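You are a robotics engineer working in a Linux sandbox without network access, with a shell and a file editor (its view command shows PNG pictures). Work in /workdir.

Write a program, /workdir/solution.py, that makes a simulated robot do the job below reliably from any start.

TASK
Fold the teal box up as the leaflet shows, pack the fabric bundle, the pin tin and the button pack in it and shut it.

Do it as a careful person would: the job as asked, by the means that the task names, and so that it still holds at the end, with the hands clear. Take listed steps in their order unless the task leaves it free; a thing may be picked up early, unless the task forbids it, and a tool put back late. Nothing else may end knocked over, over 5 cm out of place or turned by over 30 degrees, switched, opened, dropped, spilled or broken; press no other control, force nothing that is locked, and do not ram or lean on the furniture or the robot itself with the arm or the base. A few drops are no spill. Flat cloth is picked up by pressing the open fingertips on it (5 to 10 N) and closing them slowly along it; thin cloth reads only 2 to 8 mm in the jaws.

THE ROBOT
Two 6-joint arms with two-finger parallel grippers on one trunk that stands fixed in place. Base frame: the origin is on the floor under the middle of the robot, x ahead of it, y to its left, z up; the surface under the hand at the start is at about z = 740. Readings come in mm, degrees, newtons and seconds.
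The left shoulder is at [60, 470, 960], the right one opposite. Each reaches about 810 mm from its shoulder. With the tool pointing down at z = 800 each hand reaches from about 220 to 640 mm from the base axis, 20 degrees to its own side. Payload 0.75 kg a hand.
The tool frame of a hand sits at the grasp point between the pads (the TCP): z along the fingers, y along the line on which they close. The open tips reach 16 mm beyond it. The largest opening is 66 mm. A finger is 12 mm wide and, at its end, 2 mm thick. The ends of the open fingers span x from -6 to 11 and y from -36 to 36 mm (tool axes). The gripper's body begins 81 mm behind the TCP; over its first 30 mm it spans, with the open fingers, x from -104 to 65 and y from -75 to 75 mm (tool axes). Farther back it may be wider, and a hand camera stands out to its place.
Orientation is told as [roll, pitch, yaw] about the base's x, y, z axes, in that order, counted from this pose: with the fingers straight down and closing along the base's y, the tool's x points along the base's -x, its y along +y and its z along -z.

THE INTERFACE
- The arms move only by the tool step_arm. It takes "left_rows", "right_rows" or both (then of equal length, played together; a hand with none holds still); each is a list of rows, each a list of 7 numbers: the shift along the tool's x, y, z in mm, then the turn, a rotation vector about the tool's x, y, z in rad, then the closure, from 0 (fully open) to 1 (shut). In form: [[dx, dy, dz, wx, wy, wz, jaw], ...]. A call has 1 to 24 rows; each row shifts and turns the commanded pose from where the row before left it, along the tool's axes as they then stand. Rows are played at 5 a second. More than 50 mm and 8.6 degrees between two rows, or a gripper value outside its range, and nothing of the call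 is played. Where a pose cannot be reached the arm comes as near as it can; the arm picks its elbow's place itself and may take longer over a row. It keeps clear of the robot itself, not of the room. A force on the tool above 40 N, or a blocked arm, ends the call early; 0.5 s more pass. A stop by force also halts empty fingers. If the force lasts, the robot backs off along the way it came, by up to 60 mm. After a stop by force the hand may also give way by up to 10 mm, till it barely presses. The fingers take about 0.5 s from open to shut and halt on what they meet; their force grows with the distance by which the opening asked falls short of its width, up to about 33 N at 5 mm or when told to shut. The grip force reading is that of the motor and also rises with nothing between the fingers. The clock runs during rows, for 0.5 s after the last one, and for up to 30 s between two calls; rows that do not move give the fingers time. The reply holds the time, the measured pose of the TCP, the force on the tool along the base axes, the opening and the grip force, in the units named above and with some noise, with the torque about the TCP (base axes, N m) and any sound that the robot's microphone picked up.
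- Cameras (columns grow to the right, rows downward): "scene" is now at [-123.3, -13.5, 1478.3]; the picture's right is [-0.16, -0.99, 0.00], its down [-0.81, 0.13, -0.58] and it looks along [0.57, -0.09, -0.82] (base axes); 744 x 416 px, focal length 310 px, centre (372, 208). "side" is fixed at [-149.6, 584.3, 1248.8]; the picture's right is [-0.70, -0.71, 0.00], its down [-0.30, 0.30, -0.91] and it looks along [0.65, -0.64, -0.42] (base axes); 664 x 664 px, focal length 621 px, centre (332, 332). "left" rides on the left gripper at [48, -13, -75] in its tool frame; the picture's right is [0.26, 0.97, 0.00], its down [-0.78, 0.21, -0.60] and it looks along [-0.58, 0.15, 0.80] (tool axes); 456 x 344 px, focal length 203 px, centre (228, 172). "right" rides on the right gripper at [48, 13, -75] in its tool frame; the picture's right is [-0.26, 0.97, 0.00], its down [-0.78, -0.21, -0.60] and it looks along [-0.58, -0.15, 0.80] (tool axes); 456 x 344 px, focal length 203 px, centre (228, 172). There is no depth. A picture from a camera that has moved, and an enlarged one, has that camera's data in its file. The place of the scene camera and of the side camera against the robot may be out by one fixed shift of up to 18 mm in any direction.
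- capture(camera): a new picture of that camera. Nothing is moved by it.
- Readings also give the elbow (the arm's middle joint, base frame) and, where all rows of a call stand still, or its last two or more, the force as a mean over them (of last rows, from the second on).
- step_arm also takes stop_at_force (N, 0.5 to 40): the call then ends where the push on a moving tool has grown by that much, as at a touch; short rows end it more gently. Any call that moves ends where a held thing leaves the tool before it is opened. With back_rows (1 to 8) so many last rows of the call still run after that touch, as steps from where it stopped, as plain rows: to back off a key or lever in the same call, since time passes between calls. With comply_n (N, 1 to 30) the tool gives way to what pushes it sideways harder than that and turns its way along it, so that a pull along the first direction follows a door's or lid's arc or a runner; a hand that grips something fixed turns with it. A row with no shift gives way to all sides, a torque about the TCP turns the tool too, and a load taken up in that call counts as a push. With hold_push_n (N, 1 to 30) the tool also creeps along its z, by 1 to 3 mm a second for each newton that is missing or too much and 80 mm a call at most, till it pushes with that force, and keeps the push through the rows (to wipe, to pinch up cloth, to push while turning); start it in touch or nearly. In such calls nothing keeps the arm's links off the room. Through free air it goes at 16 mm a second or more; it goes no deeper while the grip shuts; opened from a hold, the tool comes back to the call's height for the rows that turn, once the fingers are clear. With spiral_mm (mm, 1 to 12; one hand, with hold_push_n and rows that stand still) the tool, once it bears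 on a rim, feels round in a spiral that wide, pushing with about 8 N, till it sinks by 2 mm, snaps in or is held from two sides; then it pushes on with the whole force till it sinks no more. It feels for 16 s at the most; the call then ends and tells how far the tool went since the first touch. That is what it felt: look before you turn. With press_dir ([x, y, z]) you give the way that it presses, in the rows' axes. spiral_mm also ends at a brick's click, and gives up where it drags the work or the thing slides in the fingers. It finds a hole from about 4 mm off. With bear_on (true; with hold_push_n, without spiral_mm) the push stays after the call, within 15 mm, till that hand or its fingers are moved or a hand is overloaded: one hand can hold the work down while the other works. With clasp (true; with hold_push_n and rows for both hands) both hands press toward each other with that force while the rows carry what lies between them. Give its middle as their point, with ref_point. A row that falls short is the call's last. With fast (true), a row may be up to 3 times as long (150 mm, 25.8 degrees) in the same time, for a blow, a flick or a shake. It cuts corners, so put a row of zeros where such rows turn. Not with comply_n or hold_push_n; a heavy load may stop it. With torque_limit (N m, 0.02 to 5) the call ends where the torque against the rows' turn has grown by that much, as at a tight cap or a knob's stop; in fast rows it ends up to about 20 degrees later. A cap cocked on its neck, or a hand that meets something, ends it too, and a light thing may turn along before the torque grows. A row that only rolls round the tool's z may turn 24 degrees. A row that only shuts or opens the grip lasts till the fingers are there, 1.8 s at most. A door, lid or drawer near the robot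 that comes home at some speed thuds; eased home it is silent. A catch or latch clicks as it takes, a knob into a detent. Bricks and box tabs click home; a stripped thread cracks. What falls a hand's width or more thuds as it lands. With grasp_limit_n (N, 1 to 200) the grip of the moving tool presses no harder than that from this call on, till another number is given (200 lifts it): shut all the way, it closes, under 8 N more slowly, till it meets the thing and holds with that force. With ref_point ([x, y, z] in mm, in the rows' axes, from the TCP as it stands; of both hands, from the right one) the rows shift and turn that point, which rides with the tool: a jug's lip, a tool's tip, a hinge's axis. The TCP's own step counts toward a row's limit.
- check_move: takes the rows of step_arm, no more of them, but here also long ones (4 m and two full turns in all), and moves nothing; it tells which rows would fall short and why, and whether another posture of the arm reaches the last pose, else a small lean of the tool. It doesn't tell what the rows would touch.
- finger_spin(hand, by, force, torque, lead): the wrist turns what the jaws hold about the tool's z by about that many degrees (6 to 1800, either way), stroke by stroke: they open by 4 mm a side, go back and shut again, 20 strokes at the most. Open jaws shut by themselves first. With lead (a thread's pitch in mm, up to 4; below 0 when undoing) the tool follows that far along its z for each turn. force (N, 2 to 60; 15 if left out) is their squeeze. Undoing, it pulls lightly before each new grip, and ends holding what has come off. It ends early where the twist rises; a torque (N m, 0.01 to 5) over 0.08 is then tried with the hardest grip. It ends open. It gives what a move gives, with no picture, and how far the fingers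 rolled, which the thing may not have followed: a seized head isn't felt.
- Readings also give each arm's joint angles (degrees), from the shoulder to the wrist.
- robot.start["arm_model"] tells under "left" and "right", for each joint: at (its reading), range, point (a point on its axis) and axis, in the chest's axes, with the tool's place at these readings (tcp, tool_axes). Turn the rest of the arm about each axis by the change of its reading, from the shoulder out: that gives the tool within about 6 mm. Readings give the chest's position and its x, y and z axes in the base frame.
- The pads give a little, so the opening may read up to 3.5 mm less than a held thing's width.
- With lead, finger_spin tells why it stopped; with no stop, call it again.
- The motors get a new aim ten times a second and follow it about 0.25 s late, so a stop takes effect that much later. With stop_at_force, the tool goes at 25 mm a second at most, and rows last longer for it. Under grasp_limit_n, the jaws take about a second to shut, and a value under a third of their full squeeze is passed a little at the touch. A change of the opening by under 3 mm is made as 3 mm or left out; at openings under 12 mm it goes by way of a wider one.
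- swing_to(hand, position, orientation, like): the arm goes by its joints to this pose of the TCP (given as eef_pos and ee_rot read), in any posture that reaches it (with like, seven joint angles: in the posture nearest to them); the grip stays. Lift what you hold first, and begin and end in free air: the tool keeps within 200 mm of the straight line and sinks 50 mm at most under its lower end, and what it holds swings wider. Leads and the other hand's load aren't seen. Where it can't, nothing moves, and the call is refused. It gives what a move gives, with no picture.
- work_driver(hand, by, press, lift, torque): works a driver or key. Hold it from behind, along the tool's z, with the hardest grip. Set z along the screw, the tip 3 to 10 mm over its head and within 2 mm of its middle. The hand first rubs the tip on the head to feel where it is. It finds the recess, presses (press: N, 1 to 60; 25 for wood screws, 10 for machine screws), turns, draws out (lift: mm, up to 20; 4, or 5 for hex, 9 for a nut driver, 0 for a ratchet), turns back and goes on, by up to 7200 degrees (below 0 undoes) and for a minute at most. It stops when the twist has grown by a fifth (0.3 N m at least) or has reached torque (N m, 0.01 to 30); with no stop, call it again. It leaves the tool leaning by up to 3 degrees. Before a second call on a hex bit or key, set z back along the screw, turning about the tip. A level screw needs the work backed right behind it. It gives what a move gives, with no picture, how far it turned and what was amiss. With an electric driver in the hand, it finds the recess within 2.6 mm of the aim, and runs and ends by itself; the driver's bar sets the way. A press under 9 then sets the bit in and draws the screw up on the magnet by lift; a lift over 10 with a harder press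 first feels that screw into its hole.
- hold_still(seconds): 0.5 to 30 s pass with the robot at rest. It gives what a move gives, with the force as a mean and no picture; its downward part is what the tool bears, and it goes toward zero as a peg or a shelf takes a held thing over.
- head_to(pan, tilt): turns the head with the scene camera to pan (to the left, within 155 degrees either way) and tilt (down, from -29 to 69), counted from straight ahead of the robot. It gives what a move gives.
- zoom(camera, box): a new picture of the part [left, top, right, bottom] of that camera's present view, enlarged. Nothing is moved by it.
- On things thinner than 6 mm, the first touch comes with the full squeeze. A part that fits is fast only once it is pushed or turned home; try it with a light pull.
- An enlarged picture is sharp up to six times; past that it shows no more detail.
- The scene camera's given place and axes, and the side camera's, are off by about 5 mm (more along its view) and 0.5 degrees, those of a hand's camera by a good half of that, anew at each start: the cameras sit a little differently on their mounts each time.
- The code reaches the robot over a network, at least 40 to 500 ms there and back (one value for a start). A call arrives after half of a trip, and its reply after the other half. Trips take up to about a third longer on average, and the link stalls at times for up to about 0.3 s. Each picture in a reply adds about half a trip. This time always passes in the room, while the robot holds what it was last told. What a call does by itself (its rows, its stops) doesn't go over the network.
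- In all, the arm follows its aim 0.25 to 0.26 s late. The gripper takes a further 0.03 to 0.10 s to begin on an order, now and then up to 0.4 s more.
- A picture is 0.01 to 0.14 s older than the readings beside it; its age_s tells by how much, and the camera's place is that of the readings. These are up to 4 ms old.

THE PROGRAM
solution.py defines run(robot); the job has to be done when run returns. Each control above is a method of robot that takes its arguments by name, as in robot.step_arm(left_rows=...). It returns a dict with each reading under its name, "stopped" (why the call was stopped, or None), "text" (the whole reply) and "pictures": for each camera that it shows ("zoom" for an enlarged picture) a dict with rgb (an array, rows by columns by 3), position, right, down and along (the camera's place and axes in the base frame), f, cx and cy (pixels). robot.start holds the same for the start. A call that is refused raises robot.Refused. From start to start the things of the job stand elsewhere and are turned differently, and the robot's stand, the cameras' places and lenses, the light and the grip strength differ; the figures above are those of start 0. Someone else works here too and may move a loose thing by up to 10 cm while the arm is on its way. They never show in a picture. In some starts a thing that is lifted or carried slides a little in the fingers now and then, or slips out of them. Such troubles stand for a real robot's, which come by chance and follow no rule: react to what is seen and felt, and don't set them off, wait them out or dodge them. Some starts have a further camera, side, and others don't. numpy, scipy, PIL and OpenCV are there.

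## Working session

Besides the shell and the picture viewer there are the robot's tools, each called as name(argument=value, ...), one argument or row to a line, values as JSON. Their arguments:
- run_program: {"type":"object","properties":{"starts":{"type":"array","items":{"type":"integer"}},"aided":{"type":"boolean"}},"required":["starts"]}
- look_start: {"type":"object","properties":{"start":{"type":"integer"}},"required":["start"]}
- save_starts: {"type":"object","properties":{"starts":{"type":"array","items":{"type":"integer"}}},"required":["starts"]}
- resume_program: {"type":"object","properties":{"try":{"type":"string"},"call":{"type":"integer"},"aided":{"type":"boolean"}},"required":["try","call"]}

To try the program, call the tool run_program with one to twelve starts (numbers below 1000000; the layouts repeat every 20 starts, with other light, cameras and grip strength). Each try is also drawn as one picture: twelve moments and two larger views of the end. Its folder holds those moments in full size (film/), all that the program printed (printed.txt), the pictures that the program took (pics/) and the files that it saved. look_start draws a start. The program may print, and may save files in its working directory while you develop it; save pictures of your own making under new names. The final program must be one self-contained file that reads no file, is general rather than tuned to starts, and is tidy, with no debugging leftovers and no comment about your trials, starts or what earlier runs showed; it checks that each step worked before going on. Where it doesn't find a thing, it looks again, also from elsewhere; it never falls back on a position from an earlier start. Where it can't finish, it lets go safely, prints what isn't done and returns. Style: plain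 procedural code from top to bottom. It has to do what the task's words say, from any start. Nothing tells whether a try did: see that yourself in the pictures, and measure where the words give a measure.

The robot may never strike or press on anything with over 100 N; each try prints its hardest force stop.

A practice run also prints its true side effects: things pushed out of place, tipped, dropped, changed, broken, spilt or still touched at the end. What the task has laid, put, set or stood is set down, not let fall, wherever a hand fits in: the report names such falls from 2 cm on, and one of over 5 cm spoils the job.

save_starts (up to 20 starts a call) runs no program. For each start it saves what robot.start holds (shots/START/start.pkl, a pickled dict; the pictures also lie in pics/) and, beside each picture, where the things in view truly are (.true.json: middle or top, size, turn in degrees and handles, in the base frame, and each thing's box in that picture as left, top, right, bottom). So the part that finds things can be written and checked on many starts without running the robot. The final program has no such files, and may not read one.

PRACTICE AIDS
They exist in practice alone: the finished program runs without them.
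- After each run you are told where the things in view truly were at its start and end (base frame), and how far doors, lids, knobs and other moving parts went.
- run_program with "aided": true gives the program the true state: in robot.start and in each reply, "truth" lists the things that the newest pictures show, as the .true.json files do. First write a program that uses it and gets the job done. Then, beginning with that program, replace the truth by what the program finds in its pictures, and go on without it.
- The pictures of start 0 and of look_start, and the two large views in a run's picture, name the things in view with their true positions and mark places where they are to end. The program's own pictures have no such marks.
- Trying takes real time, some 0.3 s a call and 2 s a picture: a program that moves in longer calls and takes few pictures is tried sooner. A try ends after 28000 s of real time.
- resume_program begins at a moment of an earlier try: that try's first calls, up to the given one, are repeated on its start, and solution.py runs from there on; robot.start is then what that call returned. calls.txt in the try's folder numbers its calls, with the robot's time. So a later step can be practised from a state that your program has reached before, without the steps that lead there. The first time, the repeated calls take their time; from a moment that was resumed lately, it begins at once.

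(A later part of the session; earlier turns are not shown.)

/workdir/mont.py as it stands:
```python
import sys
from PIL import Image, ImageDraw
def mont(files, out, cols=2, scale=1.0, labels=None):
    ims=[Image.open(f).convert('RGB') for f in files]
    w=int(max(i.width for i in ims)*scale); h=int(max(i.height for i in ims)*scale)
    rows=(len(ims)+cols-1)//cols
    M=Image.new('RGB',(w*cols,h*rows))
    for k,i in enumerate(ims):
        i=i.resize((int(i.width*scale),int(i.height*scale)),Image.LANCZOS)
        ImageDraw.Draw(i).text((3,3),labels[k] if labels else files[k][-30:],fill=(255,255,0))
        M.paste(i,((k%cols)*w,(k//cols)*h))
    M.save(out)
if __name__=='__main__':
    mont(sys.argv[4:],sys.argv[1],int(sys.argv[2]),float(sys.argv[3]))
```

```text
truly, at the start (base frame, mm): teal box middle [409.0, -43.0, 741.0], turned -152.0 degrees; fabric bundle middle [307.0, 315.0, 749.0], turned 22.0 degrees; teal box inside top [410.0, -44.0, 743.0], turned -152.0 degrees; pin tin middle [412.0, 303.0, 749.0], turned 44.0 degrees; button pack middle [636.0, 315.0, 749.0], turned -13.0 degrees; teal box right front ear middle [262.0, 6.0, 741.0], turned to -0.0 degrees (shut 90.0, open 0.0); teal box front wall middle [356.0, 56.0, 741.0], turned to -0.0 degrees (shut 90.0, open 0.0); teal box wall top middle [343.0, 82.0, 741.0], turned to -0.0 degrees (shut 90.0, open 0.0); teal box right side middle [314.0, -93.0, 741.0], turned to -0.0 degrees (shut 90.0, open 0.0); teal box inner wall middle [330.0, 107.0, 741.0], turned to -0.0 degrees (shut 90.0, open 0.0); teal box left front ear middle [451.0, 107.0, 741.0], turned to -0.0 degrees (shut 90.0, open 0.0); teal box right back ear middle [367.0, -192.0, 741.0], turned to 0.0 degrees (shut 90.0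, open 0.0); teal box left side middle [504.0, 7.0, 741.0], turned to -0.0 degrees (shut 90.0, open 0.0); teal box back wall middle [462.0, -142.0, 741.0], turned to -0.0 degrees (shut 90.0, open 0.0); teal box left back ear middle [556.0, -92.0, 741.0], turned to 0.0 degrees (shut 90.0, open 0.0); teal box right lid wing middle [428.0, -285.0, 741.0], turned to 0.0 degrees (shut 90.0, open 0.0)
truly, at the end (base frame, mm): teal box middle [400.0, 33.0, 741.0], turned -178.0 degrees; fabric bundle middle [401.0, 1.0, 752.0], turned 3.0 degrees; teal box inside top [400.0, 31.0, 743.0], turned -178.0 degrees; pin tin middle [424.0, 69.0, 752.0], turned -16.0 degrees; button pack middle [364.0, 61.0, 752.0], turned 3.0 degrees; folded yellow t-shirt middle [418.0, -653.0, 771.0], turned -89.0 degrees; folded yellow t-shirt middle [416.0, -650.0, 750.0], turned -91.0 degrees; teal box wall top middle [396.0, 116.0, 793.0], turned to 80.4 degrees (shut 90.0, open 0.0); teal box front wall middle [396.0, 119.0, 767.0], turned to 89.5 degrees (shut 90.0, open 0.0); teal box right front ear middle [344.0, 114.0, 767.0], turned to 89.6 degrees (shut 90.0, open 0.0); teal box lid flap middle [397.0, 108.0, 776.0], turned to 88.4 degrees (shut 90.0, open 0.0); teal box inner wall middle [396.0, 112.0, 768.0], turned to 98.7 degrees (shut 90.0, open 0.0); teal box left front ear middle [449.0, 118.0, 767.0], turned to 89.6 degrees (shut 90.0, open 0.0); teal box lid middle [400.0, 25.0, 795.0], turned to 91.0 degrees (shut 90.0, open 0.0); teal box right lid wing middle [323.0, 26.0, 775.0], turned to 90.9 degrees (shut 90.0, open 0.0); teal box right side middle [318.0, 30.0, 767.0], turned to 89.4 degrees (shut 90.0, open 0.0)
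truly, parts that move: teal box right front ear turns from 90 (shut) to 0 (open) degrees: -0 at the start, -18.8 to 145.5 on the way, 89.6 at the end; teal box front wall turns from 90 (shut) to 0 (open) degrees: -0 at the start, -0 to 90.7 on the way, 89.5 at the end; teal box wall top turns from 90 (shut) to 0 (open) degrees: -0 at the start, -0.1 to 96.1 on the way, 80.4 at the end; teal box right side turns from 90 (shut) to 0 (open) degrees: -0 at the start, -0 to 142.9 on the way, 89.4 at the end; teal box inner wall turns from 90 (shut) to 0 (open) degrees: -0 at the start, -0 to 109.6 on the way, 98.7 at the end; teal box left front ear turns from 90 (shut) to 0 (open) degrees: -0 at the start, -3.1 to 141.8 on the way, 89.6 at the end; teal box right back ear turns from 90 (shut) to 0 (open) degrees: 0 at the start, -18.7 to 142.1 on the way, 89.4 at the end; teal box left side turns from 90 (shut) to 0 (open) degrees: -0 at the start, -0 to 136.1 on the way, 88.7 at the end
Done: find the flat box.
Done: fold up the sides.
Done: fold in the ears.
Done: fold and latch the front wall.
Done: fold the back wall, the wings and the flap.
Done: pack the three things.
Done: shut the lid.

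start 139: the program ran to its end; ended at 1024 s after 540 calls; force stops 0; side effects: none; picture: runs/082_start139/film.png
truly, at the start (base frame, mm): teal box middle [471.0, -49.0, 741.0], turned -168.0 degrees; fabric bundle middle [379.0, 243.0, 749.0], turned 108.0 degrees; teal box inside top [471.0, -50.0, 743.0], turned -168.0 degrees; pin tin middle [542.0, 271.0, 749.0], turned -101.0 degrees; button pack middle [432.0, 360.0, 749.0], turned -66.0 degrees; teal box right side middle [366.0, -71.0, 741.0], turned to -0.0 degrees (shut 90.0, open 0.0); teal box right front ear middle [343.0, 39.0, 741.0], turned to -0.0 degrees (shut 90.0, open 0.0); teal box right back ear middle [389.0, -180.0, 741.0], turned to 0.0 degrees (shut 90.0, open 0.0); teal box front wall middle [448.0, 61.0, 741.0], turned to -0.0 degrees (shut 90.0, open 0.0); teal box wall top middle [442.0, 89.0, 741.0], turned to -0.0 degrees (shut 90.0, open 0.0); teal box back wall middle [494.0, -159.0, 741.0], turned to -0.0 degrees (shut 90.0, open 0.0); teal box inner wall middle [436.0, 117.0, 741.0], turned to -0.0 degrees (shut 90.0, open 0.0); teal box left side middle [576.0, -27.0, 741.0], turned to -0.0 degrees (shut 90.0, open 0.0); teal box left front ear middle [552.0, 84.0, 741.0], turned to -0.0 degrees (shut 90.0, open 0.0); teal box right lid wing middle [422.0, -286.0, 741.0], turned to 0.0 degrees (shut 90.0, open 0.0); teal box left back ear middle [599.0, -136.0, 741.0], turned to 0.0 degrees (shut 90.0, open 0.0)
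truly, at the end (base frame, mm): teal box middle [397.0, 25.0, 741.0], turned -178.0 degrees; fabric bundle middle [396.0, -7.0, 752.0], turned -177.0 degrees; teal box inside top [398.0, 23.0, 743.0], turned -178.0 degrees; pin tin middle [424.0, 62.0, 752.0], turned -177.0 degrees; button pack middle [363.0, 53.0, 752.0], turned 2.0 degrees; folded yellow t-shirt middle [418.0, -653.0, 771.0], turned -89.0 degrees; folded yellow t-shirt middle [416.0, -650.0, 750.0], turned -91.0 degrees; teal box wall top middle [394.0, 109.0, 793.0], turned to 80.5 degrees (shut 90.0, open 0.0); teal box front wall middle [394.0, 112.0, 767.0], turned to 89.5 degrees (shut 90.0, open 0.0); teal box right front ear middle [342.0, 106.0, 767.0], turned to 89.6 degrees (shut 90.0, open 0.0); teal box inner wall middle [394.0, 105.0, 768.0], turned to 98.6 degrees (shut 90.0, open 0.0); teal box lid flap middle [394.0, 100.0, 769.0], turned to 86.6 degrees (shut 90.0, open 0.0); teal box left front ear middle [446.0, 111.0, 767.0], turned to 89.6 degrees (shut 90.0, open 0.0); teal box lid middle [398.0, 18.0, 791.0], turned to 93.1 degrees (shut 90.0, open 0.0); teal box right side middle [316.0, 22.0, 767.0], turned to 89.6 degrees (shut 90.0, open 0.0); teal box right lid wing middle [321.0, 18.0, 772.0], turned to 90.0 degrees (shut 90.0, open 0.0)
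truly, parts that move: teal box right side turns from 90 (shut) to 0 (open) degrees: -0 at the start, -0 to 143 on the way, 89.6 at the end; teal box right front ear turns from 90 (shut) to 0 (open) degrees: -0 at the start, -19.1 to 143.9 on the way, 89.6 at the end; teal box right back ear turns from 90 (shut) to 0 (open) degrees: 0 at the start, -19.1 to 143.3 on the way, 89.4 at the end; teal box front wall turns from 90 (shut) to 0 (open) degrees: -0 at the start, -0 to 90.5 on the way, 89.5 at the end; teal box wall top turns from 90 (shut) to 0 (open) degrees: -0 at the start, -0.1 to 95.3 on the way, 80.5 at the end; teal box back wall turns from 90 (shut) to 0 (open) degrees: -0 at the start, -2.1 to 90.5 on the way, 87.6 at the end; teal box inner wall turns from 90 (shut) to 0 (open) degrees: -0 at the start, -0 to 109.5 on the way, 98.6 at the end; teal box left side turns from 90 (shut) to 0 (open) degrees: -0 at the start, -0 to 136.6 on the way, 88.7 at the end
Done: find the flat box.
Done: fold up the sides.
Done: fold in the ears.
Done: fold and latch the front wall.
Done: fold the back wall, the wings and the flap.
Done: pack the three things.
Done: shut the lid.

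start 140: the program ran to its end; ended at 1119 s after 544 calls; force stops 0; side effects: none; picture: runs/082_start140/film.png
truly, at the start (base frame, mm): teal box middle [434.0, -246.0, 741.0], turned 174.0 degrees; fabric bundle middle [385.0, 252.0, 749.0], turned -92.0 degrees; teal box inside top [433.0, -248.0, 743.0], turned 174.0 degrees; pin tin middle [672.0, 271.0, 749.0], turned 77.0 degrees; button pack middle [640.0, 170.0, 749.0], turned 54.0 degrees; teal box right front ear middle [339.0, -123.0, 741.0], turned to -0.0 degrees (shut 90.0, open 0.0); teal box wall top middle [448.0, -105.0, 741.0], turned to -0.0 degrees (shut 90.0, open 0.0); teal box front wall middle [445.0, -134.0, 741.0], turned to -0.0 degrees (shut 90.0, open 0.0); teal box inner wall middle [451.0, -77.0, 741.0], turned to -0.0 degrees (shut 90.0, open 0.0); teal box right side middle [327.0, -235.0, 741.0], turned to -0.0 degrees (shut 90.0, open 0.0); teal box left front ear middle [551.0, -145.0, 741.0], turned to -0.0 degrees (shut 90.0, open 0.0); teal box right back ear middle [316.0, -346.0, 741.0], turned to 0.0 degrees (shut 90.0, open 0.0); teal box left side middle [540.0, -257.0, 741.0], turned to -0.0 degrees (shut 90.0, open 0.0); teal box back wall middle [422.0, -358.0, 741.0], turned to -0.0 degrees (shut 90.0, open 0.0); teal box left back ear middle [529.0, -368.0, 741.0], turned to 0.0 degrees (shut 90.0, open 0.0)
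truly, at the end (base frame, mm): teal box middle [394.0, 38.0, 741.0], turned -176.0 degrees; fabric bundle middle [398.0, 9.0, 752.0], turned 3.0 degrees; teal box inside top [395.0, 36.0, 743.0], turned -176.0 degrees; pin tin middle [432.0, 74.0, 752.0], turned 159.0 degrees; button pack middle [364.0, 64.0, 752.0], turned 3.0 degrees; teal box wall top middle [389.0, 122.0, 793.0], turned to 85.6 degrees (shut 90.0, open 0.0); teal box front wall middle [389.0, 125.0, 767.0], turned to 89.5 degrees (shut 90.0, open 0.0); teal box lid flap middle [389.0, 113.0, 775.0], turned to 88.3 degrees (shut 90.0, open 0.0); teal box inner wall middle [389.0, 118.0, 768.0], turned to 93.6 degrees (shut 90.0, open 0.0); teal box right front ear middle [337.0, 118.0, 767.0], turned to 89.6 degrees (shut 90.0, open 0.0); teal box left front ear middle [441.0, 125.0, 767.0], turned to 89.6 degrees (shut 90.0, open 0.0); folded yellow t-shirt middle [468.0, -753.0, 771.0], turned -89.0 degrees; folded yellow t-shirt middle [466.0, -750.0, 750.0], turned -91.0 degrees; teal box lid middle [395.0, 31.0, 794.0], turned to 91.2 degrees (shut 90.0, open 0.0); leaflet middle [735.0, -331.0, 873.0], turned -87.0 degrees; teal box right lid wing middle [319.0, 30.0, 775.0], turned to 91.9 degrees (shut 90.0, open 0.0)
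truly, parts that move: teal box right front ear turns from 90 (shut) to 0 (open) degrees: -0 at the start, -15 to 145.7 on the way, 89.6 at the end; teal box wall top turns from 90 (shut) to 0 (open) degrees: -0 at the start, -0.1 to 95.1 on the way, 85.6 at the end; teal box front wall turns from 90 (shut) to 0 (open) degrees: -0 at the start, -0 to 90.6 on the way, 89.5 at the end; teal box inner wall turns from 90 (shut) to 0 (open) degrees: -0 at the start, -0 to 109.3 on the way, 93.6 at the end; teal box right side turns from 90 (shut) to 0 (open) degrees: -0 at the start, -0 to 141.8 on the way, 88.9 at the end; teal box left front ear turns from 90 (shut) to 0 (open) degrees: -0 at the start, -6.4 to 147.6 on the way, 89.6 at the end; teal box right back ear turns from 90 (shut) to 0 (open) degrees: 0 at the start, -14.9 to 144.1 on the way, 89.4 at the end; teal box left side turns from 90 (shut) to 0 (open) degrees: -0 at the start, -0 to 137.7 on the way, 89 at the end
Done: find the flat box.
Done: fold up the sides.
Done: fold in the ears.
Done: fold and latch the front wall.
Done: fold the back wall, the wings and the flap.
Done: pack the three things.
Done: shut the lid.

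start 149: the program ran to its end; ended at 1178 s after 646 calls; force stops 0; side effects: none; picture: runs/082_start149/film.png
truly, at the start (base frame, mm): teal box middle [395.0, -74.0, 741.0], turned -144.0 degrees; fabric bundle middle [379.0, 308.0, 749.0], turned 80.0 degrees; teal box inside top [396.0, -75.0, 743.0], turned -144.0 degrees; pin tin middle [261.0, 245.0, 749.0], turned 22.0 degrees; button pack middle [676.0, 257.0, 749.0], turned 98.0 degrees; teal box front wall middle [330.0, 17.0, 741.0], turned to -0.0 degrees (shut 90.0, open 0.0); teal box wall top middle [313.0, 41.0, 741.0], turned to -0.0 degrees (shut 90.0, open 0.0); teal box inner wall middle [296.0, 64.0, 741.0], turned to -0.0 degrees (shut 90.0, open 0.0); teal box right front ear middle [243.0, -45.0, 741.0], turned to -0.0 degrees (shut 90.0, open 0.0); teal box right side middle [308.0, -136.0, 741.0], turned to -0.0 degrees (shut 90.0, open 0.0); teal box left front ear middle [416.0, 80.0, 741.0], turned to -0.0 degrees (shut 90.0, open 0.0); teal box left side middle [482.0, -11.0, 741.0], turned to -0.0 degrees (shut 90.0, open 0.0); teal box back wall middle [461.0, -165.0, 741.0], turned to -0.0 degrees (shut 90.0, open 0.0); teal box right back ear middle [374.0, -227.0, 741.0], turned to 0.0 degrees (shut 90.0, open 0.0); teal box left back ear middle [548.0, -102.0, 741.0], turned to 0.0 degrees (shut 90.0, open 0.0); teal box lid middle [524.0, -252.0, 741.0], turned to 0.0 degrees (shut 90.0, open 0.0)
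truly, at the end (base frame, mm): teal box middle [394.0, 44.0, 741.0], turned -177.0 degrees; fabric bundle middle [397.0, 11.0, 752.0], turned -178.0 degrees; teal box inside top [394.0, 42.0, 743.0], turned -177.0 degrees; pin tin middle [419.0, 78.0, 752.0], turned -57.0 degrees; button pack middle [354.0, 71.0, 752.0], turned -177.0 degrees; folded yellow t-shirt middle [418.0, -703.0, 771.0], turned -89.0 degrees; folded yellow t-shirt middle [416.0, -700.0, 750.0], turned -91.0 degrees; teal box wall top middle [391.0, 127.0, 793.0], turned to 85.6 degrees (shut 90.0, open 0.0); teal box front wall middle [391.0, 130.0, 767.0], turned to 89.5 degrees (shut 90.0, open 0.0); teal box right front ear middle [338.0, 125.0, 767.0], turned to 89.6 degrees (shut 90.0, open 0.0); teal box inner wall middle [391.0, 123.0, 768.0], turned to 93.6 degrees (shut 90.0, open 0.0); teal box lid flap middle [391.0, 120.0, 768.0], turned to 89.0 degrees (shut 90.0, open 0.0); teal box left front ear middle [443.0, 129.0, 767.0], turned to 89.6 degrees (shut 90.0, open 0.0); teal box lid middle [395.0, 39.0, 791.0], turned to 91.3 degrees (shut 90.0, open 0.0); teal box right lid wing middle [319.0, 38.0, 771.0], turned to 94.2 degrees (shut 90.0, open 0.0); teal box right side middle [313.0, 40.0, 767.0], turned to 89.3 degrees (shut 90.0, open 0.0)
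truly, parts that move: teal box front wall turns from 90 (shut) to 0 (open) degrees: -0 at the start, -0.1 to 90.6 on the way, 89.5 at the end; teal box wall top turns from 90 (shut) to 0 (open) degrees: -0 at the start, -0 to 95.5 on the way, 85.6 at the end; teal box inner wall turns from 90 (shut) to 0 (open) degrees: -0 at the start, -0 to 107.5 on the way, 93.6 at the end; teal box right front ear turns from 90 (shut) to 0 (open) degrees: -0 at the start, -20.1 to 145.8 on the way, 89.6 at the end; teal box right side turns from 90 (shut) to 0 (open) degrees: -0 at the start, -0 to 143.4 on the way, 89.3 at the end; teal box left front ear turns from 90 (shut) to 0 (open) degrees: -0 at the start, -3.7 to 143.6 on the way, 89.6 at the end; teal box left side turns from 90 (shut) to 0 (open) degrees: -0 at the start, -0 to 136.4 on the way, 89 at the end; teal box back wall turns from 90 (shut) to 0 (open) degrees: -0 at the start, -2.1 to 90.5 on the way, 89.9 at the end
Done: find the flat box.
Done: fold up the sides.
Done: fold in the ears.
Done: fold and latch the front wall.
A step failed and is taken up again: the far wing isn't between the fingers
Done: fold the back wall, the wings and the flap.
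A step failed and is taken up again: the fabric bundle is no longer under the fingers
A step failed and is taken up again: the left hand can't reach [458. 271. 773.]
Done: pack the three things.
Done: shut the lid.
```

```bash
cd /workdir && python3 -c "
from mont import mont
import glob,os,re
def pics(d): return sorted(glob.glob(d+'/pics/*.png'),key=lambda f:int(os.path.basename(f).split('_')[0]))
fs=[];ls=[]
for d in sorted(glob.glob('runs/082_start*')):
    p=pics(d)
    sc=[i for i,f in enumerate(p) if f.endswith('scene.png')]
    fs+=[p[sc[-2]+1],p[-3]];ls+=[d[5:]]*2
mont(fs,'/tmp/m.png',6,0.38,ls)
fs=[];ls=[]
for s in (130,131,132,136,149):
    p=pics(f'runs/082_start{s}')
    l=[f for f in p if f.endswith('_left.png') and int(os.path.basename(f).split('_')[0])>330]
    fs+=l; ls+=[f'{s} '+os.path.basename(f)[:-4] for f in l]
mont(fs,'/tmp/m2.png',8,0.45,ls)
print([os.path.basename(f)[:-4] for f in pics('runs/082_start131')][-75:])
"
```

```text
['439_zoom', '442_zoom', '443_zoom', '444_zoom', '445_scene', '446_zoom', '447_zoom', '448_scene', '449_zoom', '450_scene', '451_zoom', '453_scene', '454_zoom', '455_zoom', '458_zoom', '459_zoom', '460_left', '464_left', '470_zoom', '471_zoom', '482_scene', '483_zoom', '484_zoom', '486_zoom', '487_zoom', '488_left', '492_left', '500_zoom', '501_zoom', '502_zoom', '504_scene', '505_zoom', '506_zoom', '509_zoom', '510_zoom', '511_left', '518_left', '527_zoom', '528_zoom', '538_scene', '539_zoom', '540_zoom', '542_scene', '543_zoom', '546_zoom', '547_zoom', '548_left', '555_left', '564_zoom', '565_zoom', '577_scene', '578_zoom', '580_scene', '581_zoom', '584_zoom', '585_zoom', '586_left', '593_left', '600_zoom', '601_zoom', '611_scene', '612_zoom', '614_scene', '615_zoom', '616_zoom', '618_scene', '619_zoom', '621_scene', '622_zoom',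 '623_zoom', '624_zoom', '625_zoom', '647_zoom', '648_zoom', '649_zoom']
```

View /tmp/m.png

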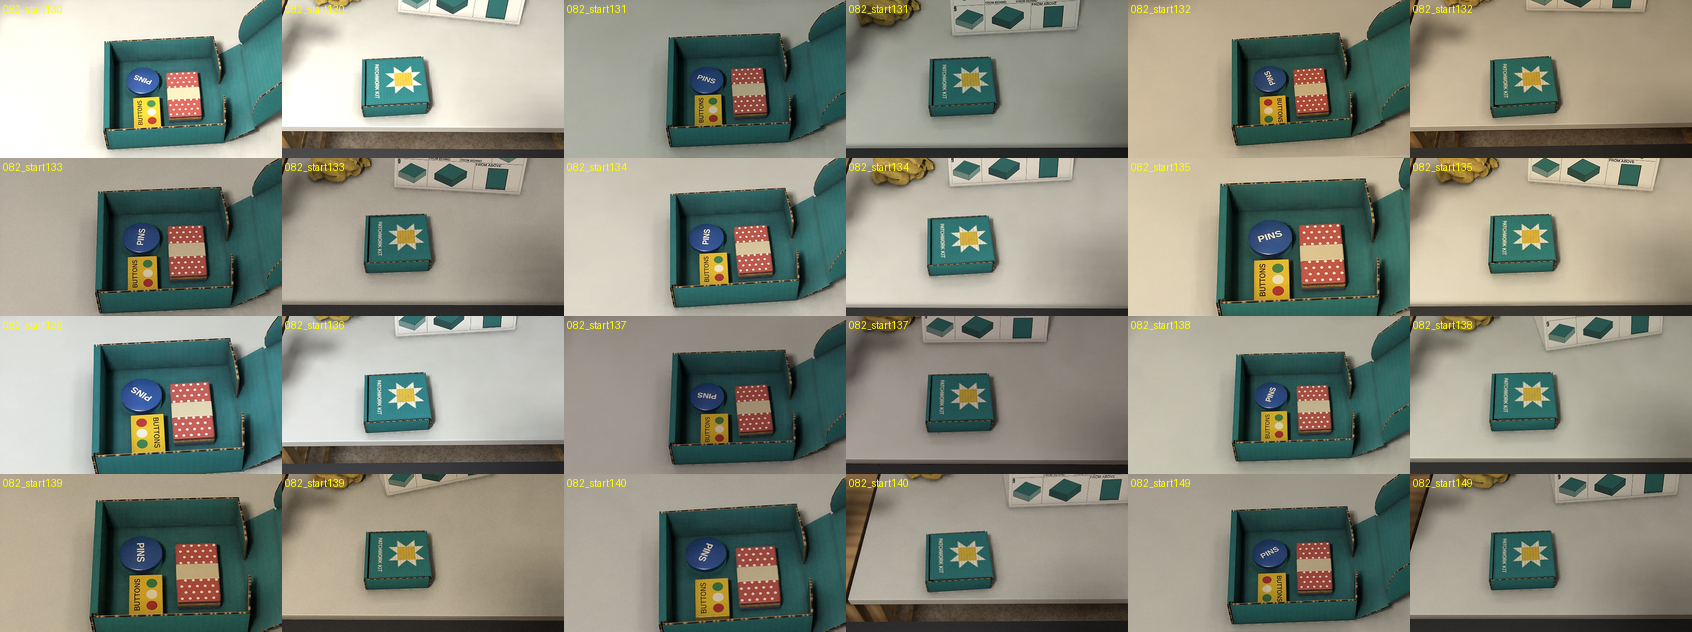

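View /tmp/m2.png

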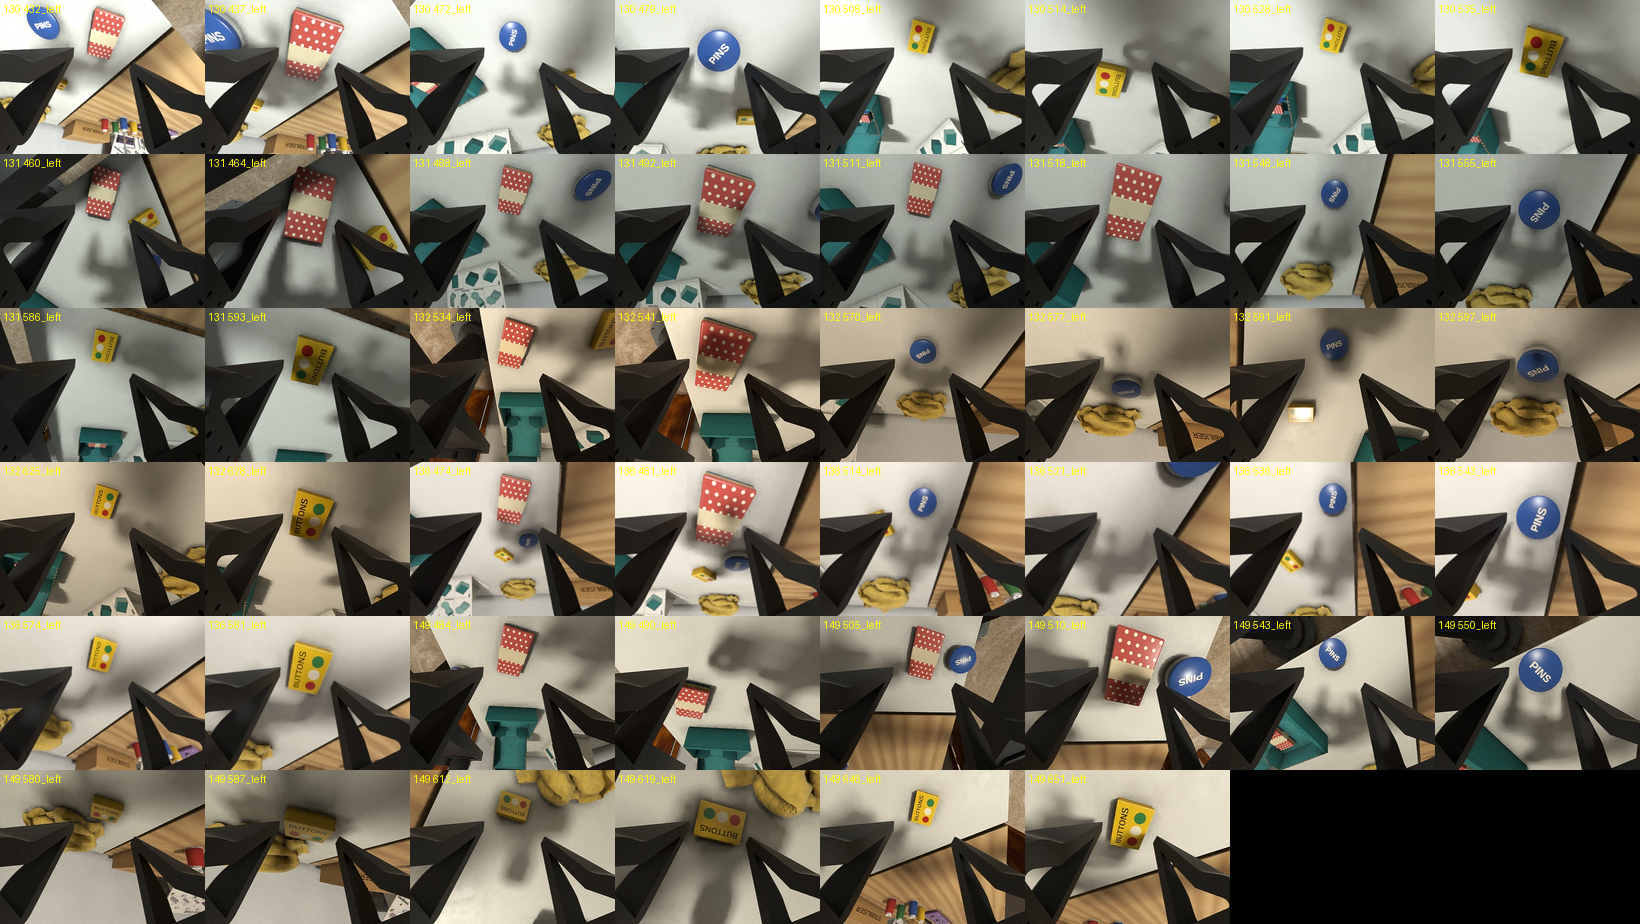

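```bash
cd /workdir && cmp solution.py runs/082_start149/solution.py && echo "same file as validated"; grep -nE "truth|debug|spotted|pickle|open\(|imwrite|imread|np\.load|np\.save" solution.py; grep -nE "^(import|from) " solution.py; grep -n "print(" solution.py; python3 -c "import ast;ast.parse(open('solution.py').read());print('parses')"
```

```text
same file as validated
10:import itertools
11:import re
13:import numpy as np
14:import cv2
15:from scipy import ndimage
16:from scipy.optimize import least_squares
17:from scipy.spatial.transform import Rotation
658:            print(f"A step failed and is taken up again: {trouble}")
1047:            print(f"A step failed and is taken up again: {trouble}")
1917:            print(f"Stopped, as {trouble}. Not done: " + "; ".join(left for left, _ in STEPS[number:]) + ".")
1919:        print(f"Done: {what}.")
parses
```

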